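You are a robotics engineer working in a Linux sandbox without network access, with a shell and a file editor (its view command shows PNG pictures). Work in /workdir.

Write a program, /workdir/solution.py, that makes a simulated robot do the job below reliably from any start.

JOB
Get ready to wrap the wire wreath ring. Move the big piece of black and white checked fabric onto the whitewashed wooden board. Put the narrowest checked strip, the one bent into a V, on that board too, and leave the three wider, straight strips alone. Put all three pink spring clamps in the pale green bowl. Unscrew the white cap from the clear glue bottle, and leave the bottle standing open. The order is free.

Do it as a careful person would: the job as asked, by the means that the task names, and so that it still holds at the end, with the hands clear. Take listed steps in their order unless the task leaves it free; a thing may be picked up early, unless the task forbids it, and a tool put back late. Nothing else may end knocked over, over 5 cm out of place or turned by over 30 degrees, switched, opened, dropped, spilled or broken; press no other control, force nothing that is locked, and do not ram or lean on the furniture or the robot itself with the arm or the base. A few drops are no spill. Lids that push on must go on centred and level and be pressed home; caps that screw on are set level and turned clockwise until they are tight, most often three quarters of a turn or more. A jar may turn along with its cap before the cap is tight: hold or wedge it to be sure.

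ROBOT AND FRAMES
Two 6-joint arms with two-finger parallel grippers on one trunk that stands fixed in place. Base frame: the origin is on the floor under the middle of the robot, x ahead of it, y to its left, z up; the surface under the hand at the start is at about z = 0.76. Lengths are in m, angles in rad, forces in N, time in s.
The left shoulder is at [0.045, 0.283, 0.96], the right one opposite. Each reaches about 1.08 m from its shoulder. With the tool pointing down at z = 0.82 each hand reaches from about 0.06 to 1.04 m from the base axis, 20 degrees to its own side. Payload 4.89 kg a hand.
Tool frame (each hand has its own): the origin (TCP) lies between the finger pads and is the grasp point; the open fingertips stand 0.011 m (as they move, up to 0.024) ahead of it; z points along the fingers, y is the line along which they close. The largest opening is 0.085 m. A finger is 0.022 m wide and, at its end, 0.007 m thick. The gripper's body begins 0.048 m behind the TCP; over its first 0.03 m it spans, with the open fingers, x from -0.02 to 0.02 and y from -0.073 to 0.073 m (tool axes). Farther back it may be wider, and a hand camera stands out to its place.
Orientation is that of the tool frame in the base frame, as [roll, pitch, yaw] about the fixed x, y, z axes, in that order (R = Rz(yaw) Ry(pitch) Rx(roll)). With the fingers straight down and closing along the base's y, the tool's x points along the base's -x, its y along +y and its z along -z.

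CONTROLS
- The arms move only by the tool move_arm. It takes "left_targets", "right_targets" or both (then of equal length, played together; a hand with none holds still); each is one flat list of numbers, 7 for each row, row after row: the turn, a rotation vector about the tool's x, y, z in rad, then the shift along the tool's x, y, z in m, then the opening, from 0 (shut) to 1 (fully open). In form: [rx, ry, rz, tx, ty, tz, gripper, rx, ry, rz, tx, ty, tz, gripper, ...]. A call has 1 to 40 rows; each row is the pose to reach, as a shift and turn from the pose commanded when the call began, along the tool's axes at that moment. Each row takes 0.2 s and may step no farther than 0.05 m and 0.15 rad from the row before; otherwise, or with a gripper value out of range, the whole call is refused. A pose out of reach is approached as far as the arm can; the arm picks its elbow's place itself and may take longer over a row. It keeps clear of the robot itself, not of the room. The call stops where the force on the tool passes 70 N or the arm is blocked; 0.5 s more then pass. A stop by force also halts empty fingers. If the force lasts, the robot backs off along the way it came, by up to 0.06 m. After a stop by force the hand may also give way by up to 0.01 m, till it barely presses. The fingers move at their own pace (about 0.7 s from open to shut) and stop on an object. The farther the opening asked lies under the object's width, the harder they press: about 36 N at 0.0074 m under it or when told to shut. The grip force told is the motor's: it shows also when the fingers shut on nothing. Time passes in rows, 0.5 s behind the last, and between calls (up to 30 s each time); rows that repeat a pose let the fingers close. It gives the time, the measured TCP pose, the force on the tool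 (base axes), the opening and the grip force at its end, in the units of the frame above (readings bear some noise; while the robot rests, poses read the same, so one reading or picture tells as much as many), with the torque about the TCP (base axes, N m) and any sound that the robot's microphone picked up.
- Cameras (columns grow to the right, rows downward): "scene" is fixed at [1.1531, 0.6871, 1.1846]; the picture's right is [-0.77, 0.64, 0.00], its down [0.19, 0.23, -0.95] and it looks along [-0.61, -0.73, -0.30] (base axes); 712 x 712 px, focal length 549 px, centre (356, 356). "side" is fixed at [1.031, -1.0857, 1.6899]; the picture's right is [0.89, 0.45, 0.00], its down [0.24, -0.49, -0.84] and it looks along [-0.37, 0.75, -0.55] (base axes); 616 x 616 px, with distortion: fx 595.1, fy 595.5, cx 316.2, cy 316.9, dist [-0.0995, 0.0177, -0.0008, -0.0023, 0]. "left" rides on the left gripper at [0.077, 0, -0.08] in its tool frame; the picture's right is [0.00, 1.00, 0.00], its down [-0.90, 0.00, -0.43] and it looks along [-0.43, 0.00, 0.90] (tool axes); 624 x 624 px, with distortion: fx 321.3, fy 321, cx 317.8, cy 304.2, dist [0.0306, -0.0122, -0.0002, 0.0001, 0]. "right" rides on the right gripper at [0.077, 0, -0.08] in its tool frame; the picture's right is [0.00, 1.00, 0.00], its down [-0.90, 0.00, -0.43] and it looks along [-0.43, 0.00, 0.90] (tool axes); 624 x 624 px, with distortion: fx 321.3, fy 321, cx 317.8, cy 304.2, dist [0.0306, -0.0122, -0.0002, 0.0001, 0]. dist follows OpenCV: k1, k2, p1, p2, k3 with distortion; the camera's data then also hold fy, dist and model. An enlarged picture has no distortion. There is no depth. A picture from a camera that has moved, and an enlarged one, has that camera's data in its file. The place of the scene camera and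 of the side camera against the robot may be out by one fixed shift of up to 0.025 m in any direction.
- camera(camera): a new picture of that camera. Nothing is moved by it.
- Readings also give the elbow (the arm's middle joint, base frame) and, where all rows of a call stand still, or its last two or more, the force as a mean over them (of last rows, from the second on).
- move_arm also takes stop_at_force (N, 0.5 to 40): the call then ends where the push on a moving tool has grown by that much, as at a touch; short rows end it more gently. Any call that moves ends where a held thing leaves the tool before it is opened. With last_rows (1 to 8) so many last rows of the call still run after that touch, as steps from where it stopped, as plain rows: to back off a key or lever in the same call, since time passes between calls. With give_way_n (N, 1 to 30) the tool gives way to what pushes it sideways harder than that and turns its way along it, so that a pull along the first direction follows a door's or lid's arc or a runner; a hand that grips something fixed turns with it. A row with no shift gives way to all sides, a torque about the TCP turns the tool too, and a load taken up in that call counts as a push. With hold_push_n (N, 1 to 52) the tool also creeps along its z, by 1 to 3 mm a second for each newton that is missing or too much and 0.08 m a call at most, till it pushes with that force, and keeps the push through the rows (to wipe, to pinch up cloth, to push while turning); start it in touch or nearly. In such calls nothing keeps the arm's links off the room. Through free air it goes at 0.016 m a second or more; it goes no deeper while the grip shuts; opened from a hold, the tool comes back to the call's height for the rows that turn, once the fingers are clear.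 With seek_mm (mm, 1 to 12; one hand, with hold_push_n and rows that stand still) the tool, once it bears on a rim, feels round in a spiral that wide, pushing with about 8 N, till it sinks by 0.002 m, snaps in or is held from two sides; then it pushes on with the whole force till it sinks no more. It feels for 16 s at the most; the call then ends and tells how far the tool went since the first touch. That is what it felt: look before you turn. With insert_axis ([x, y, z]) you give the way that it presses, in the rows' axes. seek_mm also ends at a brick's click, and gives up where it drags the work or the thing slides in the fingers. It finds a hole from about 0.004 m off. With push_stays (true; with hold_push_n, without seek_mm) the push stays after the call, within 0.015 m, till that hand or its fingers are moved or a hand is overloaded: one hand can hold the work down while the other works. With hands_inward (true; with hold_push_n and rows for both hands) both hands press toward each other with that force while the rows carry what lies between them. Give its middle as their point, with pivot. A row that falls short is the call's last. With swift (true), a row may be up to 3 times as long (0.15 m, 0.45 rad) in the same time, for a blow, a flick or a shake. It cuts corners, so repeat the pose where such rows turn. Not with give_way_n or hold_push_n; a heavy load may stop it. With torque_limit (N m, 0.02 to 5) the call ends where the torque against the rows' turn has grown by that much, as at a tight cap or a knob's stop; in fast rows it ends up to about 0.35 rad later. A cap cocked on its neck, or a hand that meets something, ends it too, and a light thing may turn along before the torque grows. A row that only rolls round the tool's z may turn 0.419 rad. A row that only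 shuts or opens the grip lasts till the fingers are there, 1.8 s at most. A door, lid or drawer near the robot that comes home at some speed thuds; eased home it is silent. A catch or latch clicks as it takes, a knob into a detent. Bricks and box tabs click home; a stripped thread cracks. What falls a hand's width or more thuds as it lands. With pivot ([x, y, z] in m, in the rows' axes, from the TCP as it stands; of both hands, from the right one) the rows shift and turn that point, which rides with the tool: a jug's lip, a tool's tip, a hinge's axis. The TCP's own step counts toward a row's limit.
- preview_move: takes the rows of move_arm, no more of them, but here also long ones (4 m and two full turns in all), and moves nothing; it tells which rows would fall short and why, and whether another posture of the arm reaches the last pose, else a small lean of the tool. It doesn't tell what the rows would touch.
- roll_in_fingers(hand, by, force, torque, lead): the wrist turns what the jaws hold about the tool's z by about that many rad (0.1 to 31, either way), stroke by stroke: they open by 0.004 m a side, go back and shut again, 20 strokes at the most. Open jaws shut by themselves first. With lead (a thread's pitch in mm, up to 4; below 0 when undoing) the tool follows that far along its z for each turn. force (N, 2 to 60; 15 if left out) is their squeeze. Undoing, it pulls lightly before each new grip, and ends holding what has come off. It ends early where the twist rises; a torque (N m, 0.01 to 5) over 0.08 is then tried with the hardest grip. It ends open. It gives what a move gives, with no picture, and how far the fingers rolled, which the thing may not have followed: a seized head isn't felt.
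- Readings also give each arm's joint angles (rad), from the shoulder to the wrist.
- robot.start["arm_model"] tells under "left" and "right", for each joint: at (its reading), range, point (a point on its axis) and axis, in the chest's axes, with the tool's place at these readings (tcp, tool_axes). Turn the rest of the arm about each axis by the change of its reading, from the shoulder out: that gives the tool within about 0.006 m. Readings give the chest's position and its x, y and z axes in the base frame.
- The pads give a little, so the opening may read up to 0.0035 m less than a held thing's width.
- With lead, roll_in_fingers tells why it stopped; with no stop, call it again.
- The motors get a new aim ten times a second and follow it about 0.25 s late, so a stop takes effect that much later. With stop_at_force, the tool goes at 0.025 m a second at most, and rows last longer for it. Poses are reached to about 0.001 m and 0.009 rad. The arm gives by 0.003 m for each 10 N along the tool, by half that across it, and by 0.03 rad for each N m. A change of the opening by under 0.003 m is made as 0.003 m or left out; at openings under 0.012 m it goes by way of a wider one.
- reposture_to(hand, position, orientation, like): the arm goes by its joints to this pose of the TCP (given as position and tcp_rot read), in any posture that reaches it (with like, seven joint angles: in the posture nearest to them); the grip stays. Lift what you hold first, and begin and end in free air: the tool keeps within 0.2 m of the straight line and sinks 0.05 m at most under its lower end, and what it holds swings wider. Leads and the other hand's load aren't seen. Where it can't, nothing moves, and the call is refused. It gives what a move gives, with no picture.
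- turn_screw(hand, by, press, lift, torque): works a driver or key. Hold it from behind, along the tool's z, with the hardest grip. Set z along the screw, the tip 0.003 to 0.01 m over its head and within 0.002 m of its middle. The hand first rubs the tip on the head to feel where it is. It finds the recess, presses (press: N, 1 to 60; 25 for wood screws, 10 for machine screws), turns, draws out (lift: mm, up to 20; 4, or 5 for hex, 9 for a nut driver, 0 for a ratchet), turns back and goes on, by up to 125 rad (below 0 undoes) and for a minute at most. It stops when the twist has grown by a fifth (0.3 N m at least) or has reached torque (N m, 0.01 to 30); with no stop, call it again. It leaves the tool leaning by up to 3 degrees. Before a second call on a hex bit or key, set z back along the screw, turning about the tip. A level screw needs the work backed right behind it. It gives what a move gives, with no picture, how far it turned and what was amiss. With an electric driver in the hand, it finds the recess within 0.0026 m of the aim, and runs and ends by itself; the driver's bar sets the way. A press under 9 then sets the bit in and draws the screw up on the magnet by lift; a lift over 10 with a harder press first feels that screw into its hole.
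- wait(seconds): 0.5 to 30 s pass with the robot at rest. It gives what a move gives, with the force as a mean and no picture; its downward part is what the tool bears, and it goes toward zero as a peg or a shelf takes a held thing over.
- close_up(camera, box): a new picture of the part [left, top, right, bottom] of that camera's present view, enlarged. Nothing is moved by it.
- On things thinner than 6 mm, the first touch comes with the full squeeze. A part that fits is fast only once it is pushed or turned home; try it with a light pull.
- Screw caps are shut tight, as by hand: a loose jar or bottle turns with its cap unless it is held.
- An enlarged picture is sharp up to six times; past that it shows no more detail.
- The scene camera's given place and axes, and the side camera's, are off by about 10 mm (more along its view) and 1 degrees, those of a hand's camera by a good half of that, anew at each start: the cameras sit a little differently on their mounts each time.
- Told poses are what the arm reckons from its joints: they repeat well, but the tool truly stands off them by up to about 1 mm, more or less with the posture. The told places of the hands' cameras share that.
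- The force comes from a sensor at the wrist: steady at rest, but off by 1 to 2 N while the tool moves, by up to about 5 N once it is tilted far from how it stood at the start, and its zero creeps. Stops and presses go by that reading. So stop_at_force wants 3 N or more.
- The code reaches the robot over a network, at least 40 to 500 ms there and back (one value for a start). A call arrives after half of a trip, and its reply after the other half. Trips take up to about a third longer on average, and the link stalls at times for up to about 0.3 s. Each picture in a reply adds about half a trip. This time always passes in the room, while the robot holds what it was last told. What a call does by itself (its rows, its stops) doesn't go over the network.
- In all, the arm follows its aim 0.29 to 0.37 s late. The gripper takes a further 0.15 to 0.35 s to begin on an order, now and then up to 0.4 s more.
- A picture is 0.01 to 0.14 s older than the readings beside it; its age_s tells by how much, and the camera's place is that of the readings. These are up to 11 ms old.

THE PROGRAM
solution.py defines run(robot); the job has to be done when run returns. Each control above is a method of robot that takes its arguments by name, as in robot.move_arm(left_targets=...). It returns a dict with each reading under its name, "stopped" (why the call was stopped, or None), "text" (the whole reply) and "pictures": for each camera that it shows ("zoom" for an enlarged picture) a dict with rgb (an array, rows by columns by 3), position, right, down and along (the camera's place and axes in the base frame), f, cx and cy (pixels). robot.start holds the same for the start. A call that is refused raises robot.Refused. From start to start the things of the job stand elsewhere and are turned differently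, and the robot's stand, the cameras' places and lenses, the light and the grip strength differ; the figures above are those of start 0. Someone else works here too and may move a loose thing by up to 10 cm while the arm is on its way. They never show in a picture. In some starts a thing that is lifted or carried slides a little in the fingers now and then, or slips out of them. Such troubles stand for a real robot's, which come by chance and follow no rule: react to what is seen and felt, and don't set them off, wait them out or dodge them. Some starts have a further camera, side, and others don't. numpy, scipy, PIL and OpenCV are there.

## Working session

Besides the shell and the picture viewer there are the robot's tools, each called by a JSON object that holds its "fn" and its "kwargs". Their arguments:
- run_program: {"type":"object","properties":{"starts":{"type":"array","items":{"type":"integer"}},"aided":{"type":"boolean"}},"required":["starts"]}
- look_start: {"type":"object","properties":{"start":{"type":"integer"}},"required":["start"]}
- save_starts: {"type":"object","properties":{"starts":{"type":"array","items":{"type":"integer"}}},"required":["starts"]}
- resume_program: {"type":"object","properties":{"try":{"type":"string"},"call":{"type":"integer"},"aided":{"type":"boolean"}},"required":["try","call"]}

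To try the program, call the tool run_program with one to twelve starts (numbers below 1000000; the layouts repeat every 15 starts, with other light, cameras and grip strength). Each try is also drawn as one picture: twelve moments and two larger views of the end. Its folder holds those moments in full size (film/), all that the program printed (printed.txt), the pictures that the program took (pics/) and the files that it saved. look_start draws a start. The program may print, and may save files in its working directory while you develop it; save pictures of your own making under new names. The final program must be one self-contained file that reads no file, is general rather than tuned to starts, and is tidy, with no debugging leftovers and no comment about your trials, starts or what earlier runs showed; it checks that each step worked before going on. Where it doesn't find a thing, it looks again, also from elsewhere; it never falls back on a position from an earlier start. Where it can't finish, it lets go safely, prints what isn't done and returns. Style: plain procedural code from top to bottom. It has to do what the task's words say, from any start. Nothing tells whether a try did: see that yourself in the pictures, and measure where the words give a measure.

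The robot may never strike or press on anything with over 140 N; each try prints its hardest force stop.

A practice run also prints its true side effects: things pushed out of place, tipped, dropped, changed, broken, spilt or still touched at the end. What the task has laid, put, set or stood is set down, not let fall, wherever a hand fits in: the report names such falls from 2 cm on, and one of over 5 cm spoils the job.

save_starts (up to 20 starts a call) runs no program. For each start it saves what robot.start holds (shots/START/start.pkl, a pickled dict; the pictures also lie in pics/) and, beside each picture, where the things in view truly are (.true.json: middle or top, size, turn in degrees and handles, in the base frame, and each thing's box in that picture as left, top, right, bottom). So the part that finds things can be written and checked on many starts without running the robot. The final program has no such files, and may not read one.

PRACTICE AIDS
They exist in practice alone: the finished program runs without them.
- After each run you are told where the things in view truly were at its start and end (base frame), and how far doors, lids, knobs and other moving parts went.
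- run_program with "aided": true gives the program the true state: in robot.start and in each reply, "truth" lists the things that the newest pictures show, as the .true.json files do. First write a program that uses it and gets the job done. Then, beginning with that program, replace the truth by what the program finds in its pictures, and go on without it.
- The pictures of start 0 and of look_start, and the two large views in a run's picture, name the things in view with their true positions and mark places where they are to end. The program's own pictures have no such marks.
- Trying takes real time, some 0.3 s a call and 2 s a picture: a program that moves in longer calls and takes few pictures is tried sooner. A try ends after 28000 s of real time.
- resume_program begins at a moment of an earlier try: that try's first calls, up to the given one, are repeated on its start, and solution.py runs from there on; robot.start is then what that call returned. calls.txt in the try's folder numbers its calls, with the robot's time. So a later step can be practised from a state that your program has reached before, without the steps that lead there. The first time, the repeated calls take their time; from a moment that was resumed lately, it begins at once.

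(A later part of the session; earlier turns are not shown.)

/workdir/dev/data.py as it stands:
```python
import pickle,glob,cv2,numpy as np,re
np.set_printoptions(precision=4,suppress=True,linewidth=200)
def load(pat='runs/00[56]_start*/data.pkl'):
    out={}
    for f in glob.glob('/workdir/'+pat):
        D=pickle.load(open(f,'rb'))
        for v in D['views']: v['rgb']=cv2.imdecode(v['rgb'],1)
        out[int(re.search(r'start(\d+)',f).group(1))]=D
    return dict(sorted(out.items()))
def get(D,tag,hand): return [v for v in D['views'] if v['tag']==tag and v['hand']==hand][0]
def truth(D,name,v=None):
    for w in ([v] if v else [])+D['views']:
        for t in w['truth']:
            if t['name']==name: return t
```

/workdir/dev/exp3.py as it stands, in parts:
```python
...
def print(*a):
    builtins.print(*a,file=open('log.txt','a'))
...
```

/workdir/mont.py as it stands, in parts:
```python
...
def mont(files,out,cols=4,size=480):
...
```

View /workdir/v/a.png

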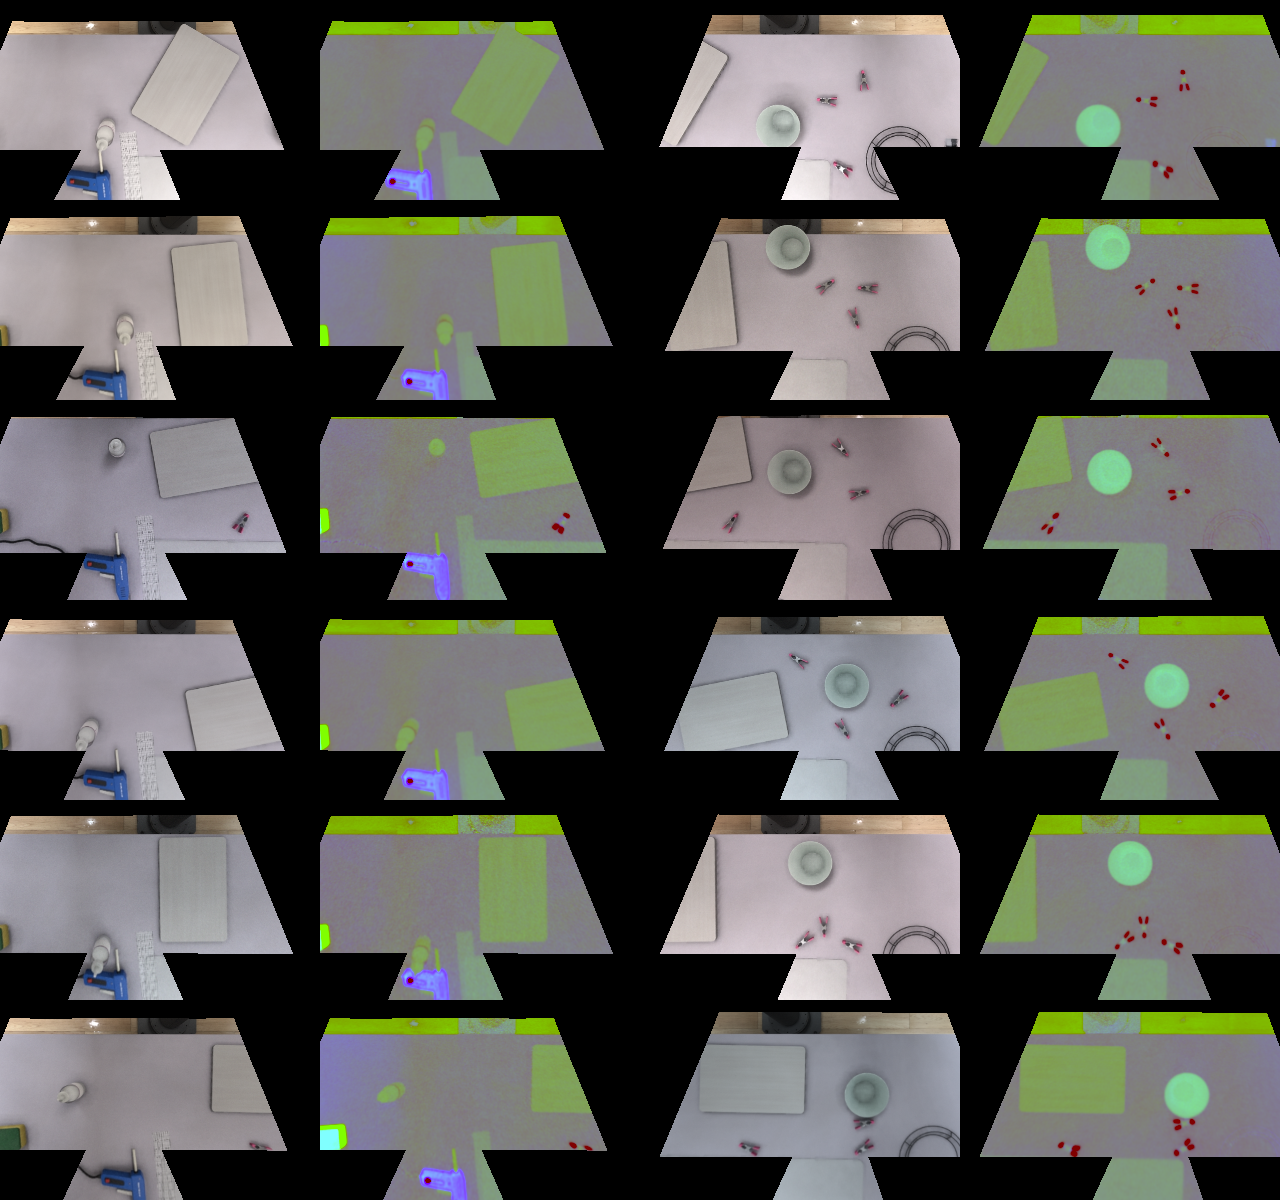

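```bash
mkdir -p /workdir/src; cd /workdir/src; cat > a_base.py <<'E'
"""Gets a craft table ready: opens the glue bottle, puts the clamps in the bowl and the cloth on the board.

A pose is [x, y, z, yaw, lean x, lean y]: the tool points down, is turned by yaw, and its fingers
then lean toward the level direction of the lean vector by that vector's length.
"""
import cv2
import numpy as np
from scipy.ndimage import gaussian_filter, map_coordinates
from scipy.optimize import least_squares, minimize
from scipy.spatial.distance import cdist
from scipy.spatial.transform import Rotation

# The things, in metres.
TABLE = 0.76
BOARD_TOP, BOARD_HALF = 0.769, np.array([0.156, 0.1])
BOWL_RIM, BOWL_RADIUS = 0.811, 0.06
CLAMP_COUNT = 3
CAP_FOOT, CAP_TOP = 0.866, 0.905
NARROW_STRIP = 0.028

# The robot.
FULL_OPENING = 0.085
FINGERTIPS = 0.024
CAMERA_OUT = 0.077
ARM_AXIS = {"left": np.array([0.06, 0.42]), "right": np.array([0.06, -0.42])}
WRIST_OFFSET = {"left": 0.134, "right": -0.134}
UPRIGHT_REACH, LEANING_REACH = 0.895, 1.005
PARKED = {"left": [0.42, 0.45, 1.1, 0, 0, 0], "right": [0.42, -0.5, 1.1, 0, 0, 0]}
SURVEY = [
    {"left": [0.42, 0.33, 1.15, 0, 0, 0], "right": [0.42, -0.33, 1.15, 0, 0, 0]},
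    {"left": [0.66, 0.16, 1.05, 1.4, 0.02, 0.1], "right": [0.6, -0.5, 1.05, 1.4, 0.06, 0.35]},
    {"left": [0.72, 0.22, 1.06, 0, 0.1, 0], "right": [0.7, -0.22, 1.06, 0, 0.1, 0]},
    {"left": [0.64, 0.52, 1.05, -1.4, 0.06, -0.35], "right": [0.62, -0.16, 1.05, -1.4, 0.02, -0.1]},
    {"left": [0.62, 0.33, 1.02, 0, -0.35, 0], "right": [0.6, -0.33, 1.02, 0, -0.35, 0]},
]

# What is learnt on the way: the newest readings, the cameras' errors and the table's near edge.
READINGS, OPENING, MOUNT, TINT, ROOM = {}, {}, {}, {}, {}


# ---------------------------------------------------------------- moving

def turn_matrix(vector):
    return Rotation.from_rotvec(vector).as_matrix()


def unit(angle):
    return np.array([np.cos(angle), np.sin(angle)])


def bearing(vector):
    return np.arctan2(vector[1], vector[0])


def distance(a, b):
    return np.hypot(a[0] - b[0], a[1] - b[1])


def nearest_angle(angle, to, period=np.pi):
    return to + (angle - to + period / 2) % period - period / 2


def make_pose(spot, z, yaw=0.0, lean=(0.0, 0.0)):
    return np.array([spot[0], spot[1], z, yaw, *lean], float)


def raised(pose, by):
    return pose + [0, 0, by, 0, 0, 0]


def tool_axes(pose):
    return turn_matrix([pose[5], -pose[4], 0]) @ turn_matrix([0, 0, pose[3]]) @ np.diag([-1.0, 1.0, -1.0])


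def backed_off(pose, by):
    return pose - np.append(by * tool_axes(pose)[:, 2], np.zeros(3))


def easy_yaw(hand, spot):
    """The yaw at which the wrist is in the middle of its range over this spot."""
    out = np.asarray(spot[:2]) - ARM_AXIS[hand]
    return bearing(out) + np.arcsin(WRIST_OFFSET[hand] / max(np.linalg.norm(out), 0.15))


def pose_now(hand):
    position = READINGS[hand + "_position"]
    axes = Rotation.from_euler("xyz", READINGS[hand + "_tcp_rot"]).as_matrix()
    lean = unit(bearing(axes[:, 2])) * np.arccos(np.clip(-axes[2, 2], -1, 1))
    yaw = bearing(-turn_matrix([-lean[1], lean[0], 0]) @ axes[:, 0])
    return make_pose(position, position[2], nearest_angle(yaw, easy_yaw(hand, position), 2 * np.pi), lean)


def grip_width(hand):
    return READINGS[hand + "_grip_width"]


def rows_for(hand, poses):
    """The poses as rows of move_arm, counted from where the hand is now."""
    start = pose_now(hand)
    axes = tool_axes(start)
    rows = [[*Rotation.from_matrix(axes.T @ tool_axes(pose)).as_rotvec(), *((pose[:3] - start[:3]) @ axes),
             OPENING[hand] / FULL_OPENING] for pose in poses]
    return [float(number) for row in rows for number in row]


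def move_hands(robot, goals, step=0.04, **options):
    """Moves the hands straight to their goals. False if the move was stopped or fell short."""
    while True:
        starts = {hand: pose_now(hand) for hand in goals}
        ways = {hand: np.asarray(goals[hand], float) - starts[hand] for hand in goals}
        count = int(max(max(np.linalg.norm(way[:3]) / step, np.linalg.norm(way[3:]) / 0.13)
                        for way in ways.values())) + 1
        shares = np.minimum(np.arange(1, count + 2) / count, 1)[:22]
        rows = {hand + "_targets": rows_for(hand, [starts[hand] + share * ways[hand] for share in shares])
                for hand in goals}
        READINGS.update(robot.move_arm(**rows, **options))
        misses = [pose_now(hand) - starts[hand] - shares[-1] * ways[hand] for hand in goals]
        if READINGS["stopped"] or any(np.linalg.norm(m[:3]) > 0.012 or np.linalg.norm(m[3:]) > 0.08 for m in misses):
            return False
        if shares[-1] == 1:
            return True


def move(robot, hand, *poses, **options):
    """Moves one hand through the poses. False if it did not get there."""
    return all(move_hands(robot, {hand: pose}, **options) for pose in poses)


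def set_fingers(robot, hand, opening):
    """Opens or shuts the fingers with the hand at rest, and gives the width at which they stop."""
    OPENING[hand] = opening
    READINGS.update(robot.move_arm(**{hand + "_targets": [0.0] * 6 + [opening / FULL_OPENING]}))
    for _ in range(3):
        before = grip_width(hand)
        READINGS.update(robot.wait(seconds=0.5))
        if abs(grip_width(hand) - before) < 0.001:
            break
    return grip_width(hand)


def feel_down(robot, hand, pose, force=3):
    """Goes slowly to the pose and stops at a touch. True if something was touched."""
    move(robot, hand, pose, step=0.005, stop_at_force=force)
    return "force" in (READINGS["stopped"] or "")


def rise(robot, hand, z):
    """Lifts the hand to at least this height, drawing it in where the arm is stretched."""
    pose = pose_now(hand)
    if pose[2] < z - 0.01:
        out = pose[:2] - ARM_AXIS[hand]
        reach = 0.07 + np.sqrt(0.817 ** 2 - (z - 0.72) ** 2) + 0.2 * (pose[4:] @ unit(bearing(out)))
        spot = ARM_AXIS[hand] + unit(bearing(out)) * min(np.linalg.norm(out), reach)
        return move(robot, hand, make_pose(spot, z, pose[3], pose[4:]))
    return True


def park(robot, hand):
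    rise(robot, hand, 0.98)
    OPENING[hand] = FULL_OPENING
    move(robot, hand, PARKED[hand])


E
cat > b_see.py <<'E'
# ---------------------------------------------------------------- seeing

def look(robot, hand):
    """A new picture from the hand's camera, with the tool's pose and the picture's tones."""
    return make_view(robot.camera(camera=hand)["pictures"][hand], hand)


def make_view(picture, hand):
    """Tones are pinkness and blueness, both counted from the table's, and the log of the brightness."""
    red, green, blue = cv2.split(np.log(cv2.GaussianBlur(np.float32(picture["rgb"]), (0, 0), 1.0) + 4))
    tones = np.dstack([(red + blue) / 2 - green, blue - red, (red + green + blue) / 3])
    return dict(picture, hand=hand, pose=pose_now(hand), tones=tones)


def look_at(robot, hand, spot, z):
    """Looks at a spot from this height: from straight above, or leaning out where it is far."""
    out = np.asarray(spot[:2]) - ARM_AXIS[hand]
    far, toward = np.linalg.norm(out), unit(bearing(out))
    lean = np.clip(1.3 * (far - 0.7), 0, 0.45)
    place = ARM_AXIS[hand] + toward * np.clip(far - (z - TABLE) * np.tan(lean), 0.25, 0.92)
    rise(robot, hand, min(z, 0.98))
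    move(robot, hand, make_pose(place, z, bearing(out) if far > 0.7 else 0.0, lean * toward))
    return look(robot, hand)


def search(robot, hand, finder, spots, z):
    """Looks at one spot after another till the finder has its thing near the middle of the view."""
    for spot in spots:
        for _ in range(3):
            found = finder(look_at(robot, hand, spot, z))
            if found is None:
                break
            if distance(found["at"], spot) < 0.06:
                return found
            spot = found["at"]
    return None


def camera_pose(view, mount=None):
    """Place and axes (columns: right, down, along) of a hand camera, with its mount's error taken out."""
    mount = MOUNT[view["hand"]] if mount is None else mount
    axes = np.column_stack([view["right"], view["down"], view["along"]])
    return view["position"] + axes @ mount[:3], axes @ turn_matrix(mount[3:])


def project(view, points):
    """Pixels of base-frame points, and which of the points are in the picture and clear of the fingers."""
    place, axes = camera_pose(view)
    q = (points - place) @ axes
    x, y = np.moveaxis(q[..., :2] / np.maximum(q[..., 2:], 1e-3), -1, 0)
    k1, k2, p1, p2, k3 = view.get("dist", np.zeros(5))
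    r2 = np.minimum(x * x + y * y, 3.0)
    scale = 1 + r2 * (k1 + r2 * (k2 + r2 * k3))
    u = (x * scale + 2 * p1 * x * y + p2 * (r2 + 2 * x * x)) * view["f"] + view["cx"]
    v = (y * scale + 2 * p2 * x * y + p1 * (r2 + 2 * y * y)) * view.get("fy", view["f"]) + view["cy"]
    rows, columns = view["rgb"].shape[:2]
    seen = (q[..., 2] > 0.01) & (u > 1) & (v > 1) & (u < columns - 2) & (v < rows - 2)
    seen &= np.linalg.norm(points[..., :2] - place[:2], axis=-1) < 1.9 * (place[2] - points[..., 2])

    tool = tool_axes(view["pose"])
    eye, ray = (place - view["pose"][:3]) @ tool, (points - place) @ tool
    ray = ray / np.maximum(-ray[..., :1], 1e-6)
    ahead = eye[2] + ray[..., 2] * (eye[0] - 0.012)
    aside = eye[1] + ray[..., 1] * (eye[0] + 0.012)
    between = (np.abs(aside) < view["gap"] / 2 - 0.004) & (ahead > -0.035)
    return np.float32(np.stack([u, v], -1)), seen & ((ahead > 0.036) | between)


def sample(view, points, layer="tones"):
    """The picture's values at a grid of base-frame points, and where they are seen."""
    pixels, seen = project(view, points)
    values = cv2.remap(view[layer], pixels[..., 0], pixels[..., 1], cv2.INTER_LINEAR, borderMode=cv2.BORDER_REPLICATE)
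    return (values - TINT[view["hand"]] if layer == "tones" else values), seen


def level_grid(low, high, step, z):
    x, y = np.meshgrid(np.arange(low[0], high[0], step), np.arange(low[1], high[1], step), indexing="ij")
    return np.dstack([x, y, np.full(x.shape, z)])


def top_view(view, step, z, layer="tones"):
    """The picture laid onto the level z: its values, where they are seen, and the grid's x and y."""
    coarse = level_grid((0.15, -0.8), (1.3, 0.85), 0.01, z)
    inside = coarse[project(view, coarse)[1]]
    inside = inside if len(inside) else coarse[0]
    points = level_grid(inside.min(0) - 0.02, inside.max(0) + 0.02, step, z)
    return *sample(view, points, layer), points[..., :2]


def calibrate(views):
    """Finds how the hand cameras sit on their mounts: lines of sight to the same detail must meet."""
    sift = cv2.SIFT_create(1200, contrastThreshold=0.02)
    step, spread = 0.0015, np.array([0.005] * 3 + [0.01] * 3)
    for gate in (0.045, 0.015):
        details, pairs = [], []
        for view in views:
            image, seen, grid = top_view(view, step, TABLE, "rgb")
            grey = cv2.cvtColor(image, cv2.COLOR_RGB2GRAY)
            keys = sift.detect(grey, cv2.erode(np.uint8(seen), np.ones((15, 15))))
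            upright = [cv2.KeyPoint(*key) for key in sorted({(*k.pt, k.size, 0.0, 0.0, k.octave) for k in keys})]
            keys, looks = sift.compute(grey, upright)
            if len(keys) < 2:
                continue
            spots = np.array([[*(grid[0, 0] + (np.array(key.pt[::-1]) - 0.25) * step), TABLE] for key in keys])
            place, axes = camera_pose(view)
            rays = (spots - place) @ axes
            for other, other_spots, other_rays, other_looks in details:
                unlike = cdist(looks, other_looks) + 1e3 * (cdist(spots, other_spots) > gate)
                best = unlike.argmin(1)
                first, second = np.partition(unlike, 1, axis=1)[:, :2].T
                good = (first < 0.75 * second) & (first < 260) & (unlike.argmin(0)[best] == np.arange(len(best)))
                if good.sum() >= 4:
                    pairs.append((view, rays[good], other, other_rays[best[good]]))
            details.append((view, spots, rays, looks))

        def misses(x):
            mounts = {"left": x[:6] * spread, "right": x[6:] * spread}
            out = [0.3 * x]
            for a, rays_a, b, rays_b in pairs:
                place_a, axes_a = camera_pose(a, mounts[a["hand"]])
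                place_b, axes_b = camera_pose(b, mounts[b["hand"]])
                normals = np.cross(rays_a @ axes_a.T, rays_b @ axes_b.T)
                out.append(1000 * normals @ (place_a - place_b) / np.linalg.norm(normals, axis=1))
            return np.concatenate(out)

        x = np.concatenate([MOUNT["left"] / spread, MOUNT["right"] / spread])
        for scale in (4.0, 1.0):
            x = least_squares(misses, x, loss="cauchy", f_scale=scale).x
        MOUNT["left"], MOUNT["right"] = x[:6] * spread, x[6:] * spread


def learn_table(views):
    """Takes the table's colour for each camera, and its near edge, from views of mostly bare table."""
    edges = []
    for view in views:
        tones, seen, grid = top_view(view, 0.003, TABLE)
        TINT[view["hand"]] += [*np.median(tones[seen & (grid[..., 0] < 0.6)], axis=0)[:2], 0]
        tones = top_view(view, 0.003, TABLE)[0]
        lit = seen & (tones[..., 2] > np.median(tones[seen, 2]) - 0.6) & (np.abs(tones[..., 1]) < 0.1)
        edges.append(grid[np.argmax(lit.sum(1) > 0.85 * seen.sum(1) + 10), 0, 0])
    ROOM["edge"] = max(edges)


def survey(robot):
    """Looks over the table with both hands and sets the cameras up from those views."""
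    views = []
    for goals in SURVEY:
        move_hands(robot, goals, step=0.048)
        views += [look(robot, hand) for hand in goals]
    calibrate(views)
    learn_table(views[:2])
    return views


# ---------------------------------------------------------------- finding things

def disc(size, step):
    pixels = 2 * int(size / step / 2) + 1
    return cv2.getStructuringElement(cv2.MORPH_ELLIPSE, (pixels, pixels))


def darkness(tones, seen, step):
    """By how much the log of the brightness lies under that of the surroundings."""
    light = np.float32(np.where(seen, tones[..., 2], np.median(tones[seen, 2]) if seen.any() else 0))
    around = cv2.morphologyEx(light, cv2.MORPH_CLOSE, np.ones((int(0.07 / step) | 1,) * 2))
    return around - light


def paleness(tones):
    """1 for the colour of white things like the board and the bottle, 0 for the table and for strong colours."""
    plain = (tones[..., 0] > -0.08) & (np.abs(tones[..., 1]) < 0.14)
    return np.clip(-tones[..., 0] / 0.035, 0, 1) * plain


def match_outline(votes, grid, outside_by, size, angles):
    """Where and at which angle an outline best parts the votes for a thing (+1) from those against it (-1)."""
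    step = grid[1, 0, 0] - grid[0, 0, 0]
    half = int((size + 0.02) / step)
    offsets = np.dstack(np.mgrid[-half:half + 1, -half:half + 1]) * step
    best = {"score": -1}
    for angle in angles:
        out = outside_by(offsets @ unit(angle), offsets @ unit(angle + np.pi / 2))
        kernel = -np.clip(out / 0.003, -1, 1) * (np.abs(out) < 0.014)
        scores = cv2.filter2D(np.float32(votes), -1, kernel / np.abs(kernel).sum(), borderType=cv2.BORDER_CONSTANT)
        if scores.max() > best["score"]:
            best = {"score": scores.max(), "at": grid.reshape(-1, 2)[scores.argmax()], "angle": angle}
    return best


def outside_board(along, across):
    return np.maximum(np.abs(along) - BOARD_HALF[0], np.abs(across) - BOARD_HALF[1])


def find_board(view):
    """The board's middle and the direction of its long sides."""
    tones, seen, grid = top_view(view, 0.003, BOARD_TOP)
    votes = (2 * paleness(tones) - 1) * seen * (darkness(tones, seen, 0.003) < 0.5)
    board = match_outline(votes, grid, outside_board, np.hypot(*BOARD_HALF), np.radians(np.arange(0, 180, 2)))
    return board if board["score"] > 0.5 else None


def find_bowl(view):
    tones, seen, grid = top_view(view, 0.002, BOWL_RIM)
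    green = np.clip((-tones[..., 0] - 0.045) / 0.035, 0, 1) * (tones[..., 0] > -0.22) * (tones[..., 1] > -0.1)
    bowl = match_outline((2 * green - 1) * seen, grid, lambda a, b: np.hypot(a, b) - BOWL_RADIUS, BOWL_RADIUS, [0])
    return bowl if bowl["score"] > 0.45 else None


def find_clamps(view):
    """Each clamp's middle and the direction of its nose, from its pink nose and its two pink handles."""
    step = 0.001
    tones, seen, grid = top_view(view, step, TABLE + 0.008)
    pink = np.clip((tones[..., 0] - 0.06) / 0.12, 0, 1) * seen * (tones[..., 1] < 0) * (tones[..., 1] > -1.1)
    angles = np.radians(np.arange(0, 360, 4))
    along, across = unit(angles).T[:, None], unit(angles + np.pi / 2).T[:, None]
    clamps = []
    # A clamp on its side shows its handles one behind the other.
    for spread in (1, 0):
        parts = np.array([[0, 0], [-0.051, 0.0103], [-0.051, -0.0103], [-0.042, 0.0083], [-0.042, -0.0083]])
        offsets = parts[:, :1] * along + spread * parts[:, 1:] * across
        while (pink > 0.5).any():
            noses = grid[pink > 0.5][::1 + int((pink > 0.5).sum()) // 3000]
            pixels = (noses[:, None, None] + offsets - grid[0, 0]) / step
            fits = map_coordinates(gaussian_filter(pink, 2), np.moveaxis(pixels, -1, 0), order=1)
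            waist = (noses[:, None] - 0.021 * along[:, 0] - grid[0, 0]) / step
            scores = fits.min(-1) + 0.2 * fits.mean(-1) - map_coordinates(pink, np.moveaxis(waist, -1, 0), order=1)
            if scores.max() < 0.45:
                break
            nose, turn = np.unravel_index(scores.argmax(), scores.shape)
            forward, aside = (grid - noses[nose]) @ along[turn, 0], np.abs((grid - noses[nose]) @ across[turn, 0])
            front = pink * (np.abs(forward) < 0.01) * (aside < 0.009)
            back = pink * (np.abs(forward + 0.047) < 0.015) * (aside < 0.009 + 0.009 * spread)
            tip, tail = (np.tensordot(part, grid, 2) / part.sum() for part in (front, back))
            clamps.append({"at": tip + 0.55 * (tail - tip), "angle": bearing(tip - tail), "score": scores.max()})
            pink = pink - front - back
    return clamps


def find_bottle(*views):
    """Where a pale upright cylinder of the bottle's size best explains the views."""
    grid = level_grid((0.18, -0.75), (0.8, 0.05), 0.003, 0.0)
    inside = [(0, side, z) for side in (-0.014, 0, 0.014) for z in (0.77, 0.8, 0.84)] + [(0, 0, 0.86), (0, 0, 0.87)]
    outside = [(0, side, z) for side in (-0.033, 0.033) for z in (0.77, 0.81, 0.85)]
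    outside += [(-0.033, side, TABLE) for side in (-0.012, 0.012)] + [(0.033, side, CAP_TOP) for side in (-0.012, 0.012)]
    total, count = np.zeros(grid.shape[:2]), np.zeros(grid.shape[:2])
    for view in views:
        away = (grid - camera_pose(view)[0]) * [1, 1, 0] + 1e-9
        away /= np.linalg.norm(away, axis=-1, keepdims=True)
        for sign, points in ((1, inside), (-1, outside)):
            for forward, side, z in points:
                tones, seen = sample(view, grid + forward * away + side * np.cross(away, [0, 0, 1]) + [0, 0, z])
                total += sign * (paleness(tones) - 0.5) * seen / len(points)
                count += seen / len(points) / 2
    scores = cv2.GaussianBlur(total / np.maximum(count, 1), (0, 0), 1)
    bottle = {"at": grid.reshape(-1, 3)[scores.argmax(), :2], "score": scores.max()}
    return bottle if bottle["score"] > 0.5 else None


def centre_of_rings(view, guess):
    """The middle of the bottle's cap or neck seen from straight above, where all its edges are circles."""
    step = 0.0002
    grid = level_grid(guess - 0.04, guess + 0.04, step, CAP_FOOT + 0.012)
    light = sample(view, grid)[0][..., 2]
    slopes = [gaussian_filter(light, 2, order=order) for order in ((1, 0), (0, 1))]
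    strength = np.hypot(*slopes)
    slopes = [slope / (strength + np.percentile(strength, 75)) for slope in slopes]
    spokes = unit(np.radians(np.arange(0, 360, 6)))[:, None]
    rings = spokes * np.arange(0.004, 0.024, 0.0004)[:, None]

    def roundness(centre):
        pixels = (rings + (centre - grid[0, 0, :2])[:, None, None]) / step
        x, y = (map_coordinates(slope, pixels, order=1) for slope in slopes)
        return np.mean((x * spokes[0] + y * spokes[1]).mean(1) ** 2)

    starts = level_grid(guess - 0.014, guess + 0.014, 0.001, 0)[..., :2].reshape(-1, 2)
    best = max(starts, key=roundness)
    simplex = best + [[0, 0], [0.0005, 0], [0, 0.0005]]
    fit = minimize(lambda c: -roundness(c), best, method="Nelder-Mead", options={"initial_simplex": simplex, "xatol": 5e-5})
    return fit.x, -fit.fun


E
cat > /workdir/dev/h.py <<'E'
import sys,time,importlib,types; sys.path[:0]=['/workdir','/workdir/dev']
from data import *; from mont import mont
from scipy.spatial.transform import Rotation as Ro
import glob
sol=types.ModuleType('sol')
exec(compile(''.join(open(f).read() for f in sorted(glob.glob('/workdir/src/[a-y]_*.py'))),'sol','exec'),sol.__dict__)
def conv(v,gap=0.085):
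    h=v['hand']; p,R=v['tool']
    sol.READINGS.update({h+'_position':p,h+'_tcp_rot':Ro.from_matrix(R).as_euler('xyz'),h+'_grip_width':gap})
    w=sol.make_view(v,h); w['gap']=gap; return w
def setup(D,mount=None):
    for h in ('left','right'): sol.MOUNT[h]=np.zeros(6) if mount is None else mount[h]; sol.TINT[h]=np.zeros(3)
    V=[conv(get(D,'s%d'%i,h)) for i in range(5) for h in ('left','right')]
    if mount is None: sol.calibrate(V)
    sol.learn_table(V[:2]); return V
E
cd /workdir; sed -i 's/return dict(picture, hand=hand, pose=pose_now(hand), tones=tones)/return dict(picture, hand=hand, pose=pose_now(hand), gap=grip_width(hand), tones=tones)/' src/b_see.py
cat > dev/t_det.py <<'E'
from h import *
np.set_printoptions(precision=1,suppress=True,linewidth=200)
A=load(); M=pickle.load(open('/workdir/dev/mounts.pkl','rb'))
def err(f,t): return None if f is None else '%s s%.2f'%((f['at']-t['centre'][:2])*1e3,f['score'])
for s,D in A.items():
    V=setup(D,M[s]); t0=time.time()
    tb=truth(D,'whitewashed board')
    o=[]
    for v in V[:2]:
        b=sol.find_board(v); o.append(b and err(b,tb)+' a%.0f'%((np.degrees(b['angle'])-tb['yaw'])%180-90))
    t1=time.time()
    print(s,'edge %.3f'%sol.ROOM['edge'],'board',*o,'bowl',err(sol.find_bowl(V[0]),truth(D,'bead bowl',V[0])),'bottle',err(sol.find_bottle(V[1]),truth(D,'tacky glue bottle')),err(sol.find_bottle(*V[1::2]),truth(D,'tacky glue bottle')),'t %.1f %.1f'%(t1-t0,time.time()-t1))
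    t0=time.time(); o=[]
    for v in [V[0],V[8],V[1]]+[conv(get(D,'c%d'%k,'left'),0.051) for k in range(3)]:
        T=[t for w in [v]+D['views'] for t in w['truth'] if t['name']=='spring clamp']; q=[]
        for c in sol.find_clamps(v):
            t=min(T,key=lambda t:sol.distance(t['centre'],c['at'])); a=np.radians(t['yaw']); e=c['at']-t['centre'][:2]
            q.append('(%.0f,%.0f,%.0f° %.1f)'%(e@sol.unit(a)*1e3,e@sol.unit(a+np.pi/2)*1e3-6.5,np.degrees(sol.nearest_angle(c['angle']-a,0,2*np.pi)),c['score']))
        o.append(''.join(q))
    print('    ',' | '.join(o),'t %.1f'%(time.time()-t0))
    z=conv(get(D,'bz0','right')); tb=np.array(truth(D,'tacky glue bottle')['centre'][:2]); t0=time.time()
    c,q=sol.centre_of_rings(z,tb+[0.005,-0.004]); c2,q2=sol.centre_of_rings(conv(get(D,'b0','right')),tb+[0.005,-0.004]);print('     cap',(c-tb)*1e3,'%.3f'%q,(c2-tb)*1e3,'%.3f'%q2,'off %.3f'%sol.centre_of_rings(z,tb+[0.03,-0.02])[1],'t %.1f'%(time.time()-t0))
E
cd dev; python3 t_det.py
```

```text
1 edge 0.211 board None [-1. -2.] s0.73 a0 bowl [1. 1.] s0.83 bottle [ 1. -1.] s0.96 [-2. -1.] s0.88 t 0.7 1.0
     (-1,0,-0° 1.1)(-1,-1,0° 1.1)(-3,-3,4° 0.6) | (-1,-0,-0° 1.1)(-1,-1,-0° 1.1)(-1,0,-1° 1.0) |  | (-0,0,0° 1.0)(2,7,-5° 0.5) | (-0,0,-0° 0.9) | (-0,-0,-0° 0.9) t 1.0
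     cap [ 0.6 -0.3] 0.282 [ 0.5 -0.5] 0.328 off 0.152 t 0.6
2 edge 0.255 board None [-1. -1.] s0.80 a0 bowl [-1. -1.] s0.82 bottle [12. -3.] s0.91 [0. 0.] s0.80 t 0.8 0.9
     (0,0,1° 1.1)(-0,0,-0° 1.1)(-1,-0,-1° 1.1) | (-1,0,-0° 1.1)(-1,-1,0° 1.1)(-0,1,1° 1.1) |  | (-2,-0,-0° 0.9) | (-1,1,0° 0.9) | (-1,0,-1° 0.9) t 0.9
     cap [1.  1.6] 0.270 [0.9 1.2] 0.320 off 0.054 t 0.6
3 edge 0.255 board None [ 1. -4.] s0.73 a0 bowl [-2.  0.] s0.96 bottle [10.  0.] s0.80 [ 4. -3.] s0.81 t 0.8 1.0
     (-1,-1,0° 1.1)(-1,1,0° 1.1)(-0,-0,-1° 1.0) | (-0,-1,-0° 1.2)(-0,0,-1° 1.1)(-1,0,1° 1.1) |  | (-1,-1,-3° 1.0)(-1,0,0° 0.9)(-0,-0,-1° 0.9) | (-1,0,0° 0.9)(-0,-0,0° 0.9) | (-0,-1,-0° 1.0)(-1,-0,1° 0.9)(-1,-0,1° 0.9) t 1.0
     cap [-0.3 -0.8] 0.207 [ 0.3 -0.2] 0.250 off 0.088 t 0.6
4 edge 0.253 board None [-3. -1.] s0.89 a0 bowl [-1.  0.] s0.98 bottle [-3.  3.] s0.82 [0. 3.] s0.76 t 0.9 0.9
     (-1,-0,-1° 1.1)(2,-3,2° 1.1)(0,-1,1° 1.1) | (-1,-2,1° 1.2)(-1,1,-1° 1.1)(1,-2,1° 1.1) |  | (1,-1,0° 0.9) | (0,-0,1° 0.9)(-3,-6,-7° 0.7) | (-2,-0,-1° 1.0) t 1.0
     cap [-1.3 -0.1] 0.290 [-1.4 -0.2] 0.318 off 0.050 t 0.6
5 edge 0.251 board None [ 0. -1.] s0.86 a-1 bowl [0. 1.] s0.96 bottle [  2. -13.] s0.91 [-4.  2.] s0.74 t 0.7 0.9
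     (-2,1,-1° 1.1)(-1,1,1° 1.1)(-1,1,-3° 0.8) | (0,0,0° 1.1)(-1,-0,-1° 1.1)(-2,0,0° 1.1) |  | (-1,-1,-0° 1.0) | (-1,1,-0° 1.0) | (-1,0,-0° 1.0)(-1,0,1° 1.0) t 0.9
     cap [-0.4 -0.4] 0.241 [-0.4 -0.3] 0.304 off 0.082 t 0.6
6 edge 0.204 board None [ 1. -2.] s0.65 a0 bowl [0. 0.] s0.98 bottle [-1.  0.] s0.95 [-7. -3.] s0.83 t 0.8 0.9
     (-1,0,0° 1.1)(-0,-1,2° 1.1)(-0,-1,1° 1.0) | (-0,-2,-0° 1.2)(-1,1,0° 1.2) | (-0,1,0° 1.2) | (-2,0,1° 0.9)(6,4,166° 0.9) | (0,-1,0° 1.0) |  t 1.0
     cap [ 0.3 -0.4] 0.216 [ 0.2 -0.2] 0.249 off 0.122 t 0.6
8 edge 0.255 board None [1. 0.] s0.91 a0 bowl [1. 0.] s0.97 bottle [2. 1.] s0.99 [5. 1.] s0.76 t 0.8 1.0
     (0,-0,0° 1.2)(1,0,0° 1.1)(-2,0,2° 1.0) | (-1,1,1° 1.1)(-0,1,-0° 1.1)(1,1,-1° 1.1) |  | (1,-0,-1° 1.0) | (-2,0,1° 0.9)(0,0,0° 0.9)(6,-5,-164° 0.8) | (-1,1,-0° 0.9) t 1.0
     cap [0.5 1.6] 0.321 [0.3 1.5] 0.365 off 0.137 t 0.6
9 edge 0.253 board [-1.  2.] s0.68 a-1 None bowl [ 0. -1.] s0.96 bottle [-2.  0.] s0.74 [-2.  0.] s0.84 t 0.8 0.9
     (0,-0,0° 1.2)(-0,-1,0° 1.1)(0,-0,0° 1.1) | (-1,-0,0° 1.1)(-0,-1,-0° 1.1)(-0,-0,1° 1.0) |  | (0,-0,-1° 1.0) | (-0,-0,-0° 0.9) | (-1,-0,0° 0.9) t 1.0
     cap [-0.   0.2] 0.331 [-0.1  0.1] 0.348 off 0.081 t 0.6
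11 edge 0.255 board None [ 0. -2.] s0.72 a1 bowl [1. 1.] s0.96 bottle [2. 1.] s0.81 [2. 1.] s0.79 t 0.8 0.9
     (0,2,-0° 1.1)(-1,1,-0° 1.1)(0,-1,-1° 1.1) | (-0,2,-1° 1.2)(0,-1,-0° 1.1)(-0,0,1° 1.0) |  | (-1,1,-1° 1.0) | (-1,-0,-0° 1.0) | (-1,-1,1° 0.9) t 1.0
     cap [ 0.8 -0.6] 0.283 [ 0.7 -0.8] 0.350 off 0.067 t 0.6
12 edge 0.252 board None [ 0. -1.] s0.82 a-1 bowl [-1.  0.] s0.97 bottle [ 1. -2.] s0.79 [-2.  1.] s0.76 t 0.8 1.0
     (1,-2,1° 1.1)(-1,-0,-1° 1.1)(-1,-1,-0° 1.0) | (-1,-1,0° 1.1)(0,-1,-0° 1.1)(-2,-1,-0° 1.0) |  | (-2,-0,-0° 0.9) | (-1,-0,0° 1.0)(1,-2,1° 0.9)(-1,-0,0° 0.9) | (0,-1,0° 1.0)(-1,-1,-0° 0.8) t 1.0
     cap [-0.4 -0. ] 0.217 [-0.5 -0.1] 0.217 off 0.051 t 0.6
13 edge 0.303 board None [-1.  1.] s0.75 a1 bowl [0. 2.] s0.95 bottle [ 0. -5.] s0.95 [ 0. -2.] s0.82 t 0.8 0.9
     (-1,0,0° 1.2)(1,1,1° 1.1)(-3,-2,1° 0.9) | (1,0,1° 1.1)(-1,0,-0° 1.1)(-2,-1,0° 1.0) |  | (0,1,0° 1.0) | (-1,-2,1° 0.9)(-2,5,-12° 1.1) | (-1,0,-0° 1.0)(-2,-2,2° 0.9)(3,-6,15° 1.0) t 1.1
     cap [0.9 0.6] 0.191 [0.6 0.5] 0.260 off 0.135 t 0.6
14 edge 0.253 board [ 0. -1.] s0.86 a-1 None bowl [-1. -1.] s0.97 bottle [ 2. -5.] s0.95 [-1. -2.] s0.83 t 0.9 1.0
     (1,-1,1° 1.2)(0,-2,-0° 1.2)(-1,2,-0° 1.1) | (1,-0,0° 1.1)(-1,2,0° 1.1)(-0,-1,0° 1.1) | (4,-5,-168° 1.1) | (-2,0,1° 1.0)(1,-1,-1° 1.0) | (-2,0,1° 0.9) | (0,-0,0° 1.0) t 1.2
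     cap [0.  0.7] 0.329 [0.2 0.5] 0.390 off 0.053 t 0.6
```

```bash
cd /workdir; sed -i 's/np.ones((int(0.07 \/ step) | 1,) \* 2)/np.ones((int(0.15 \/ step) | 1,) * 2)/' src/b_see.py
cat > dev/t_cloth.py <<'E'
from h import *
import json
A=load(); M=pickle.load(open('/workdir/dev/mounts.pkl','rb')); ims=[]
def show(v):
    t,seen,g=sol.top_view(v,0.002,0.77); rgb=sol.top_view(v,0.002,0.77,'rgb')[0]
    d=sol.darkness(t,seen,0.002)
    neutral=(np.abs(t[...,0]+0.03)<0.1)&(np.abs(t[...,1]-0.03)<0.25)
    vis=np.dstack([d>0.35,d>0.55,d>1.0]).astype(np.uint8)*255*seen[...,None]; vis[~neutral&seen]=(0,90,0)
    ims.extend([rgb[...,::-1]*seen[...,None],vis.astype(np.uint8)])
for s in [3,6,13,14]:
    D=A[s]; V=setup(D,M[s]); show(V[4]); show(V[5])
def fromrun(f,h):
    j=json.load(open(f[:-4]+'.json')); j=j.get('camera',j); v={k:(np.array(x) if isinstance(x,list) else x) for k,x in j.items()}
    v['rgb']=cv2.imread(f)[...,::-1].copy(); v['hand']=h
    ax=np.column_stack([v['right'],v['down'],v['along']]); C=np.array([[0,1,0],[-0.9,0,-0.43],[-0.43,0,0.9]]).T; C/=np.linalg.norm(C,axis=0)
    R=ax@np.linalg.inv(C); R=Ro.from_matrix(R).as_matrix(); v['tool']=(v['position']-R@[0.077,0,-0.08],R); return v
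setup(A[1],M[1])
for f,h in (('008_start1/pics/060_right.png','right'),('008_start1/pics/037_right.png','right'),('009_start1/pics/026_left.png','left'),('008_start1/pics/003_left.png','left')):
    show(conv(fromrun('/workdir/runs/'+f,h),0.04))
mont(ims,'/workdir/v/a.png',4,450)
im=cv2.imread('/workdir/v/a.png'); im=np.vstack([im[i*450:i*450+300] for i in range(6)]); cv2.imwrite('/workdir/v/a.png',im)
E
cd dev; python3 t_cloth.py
```

```text
(no output)
```

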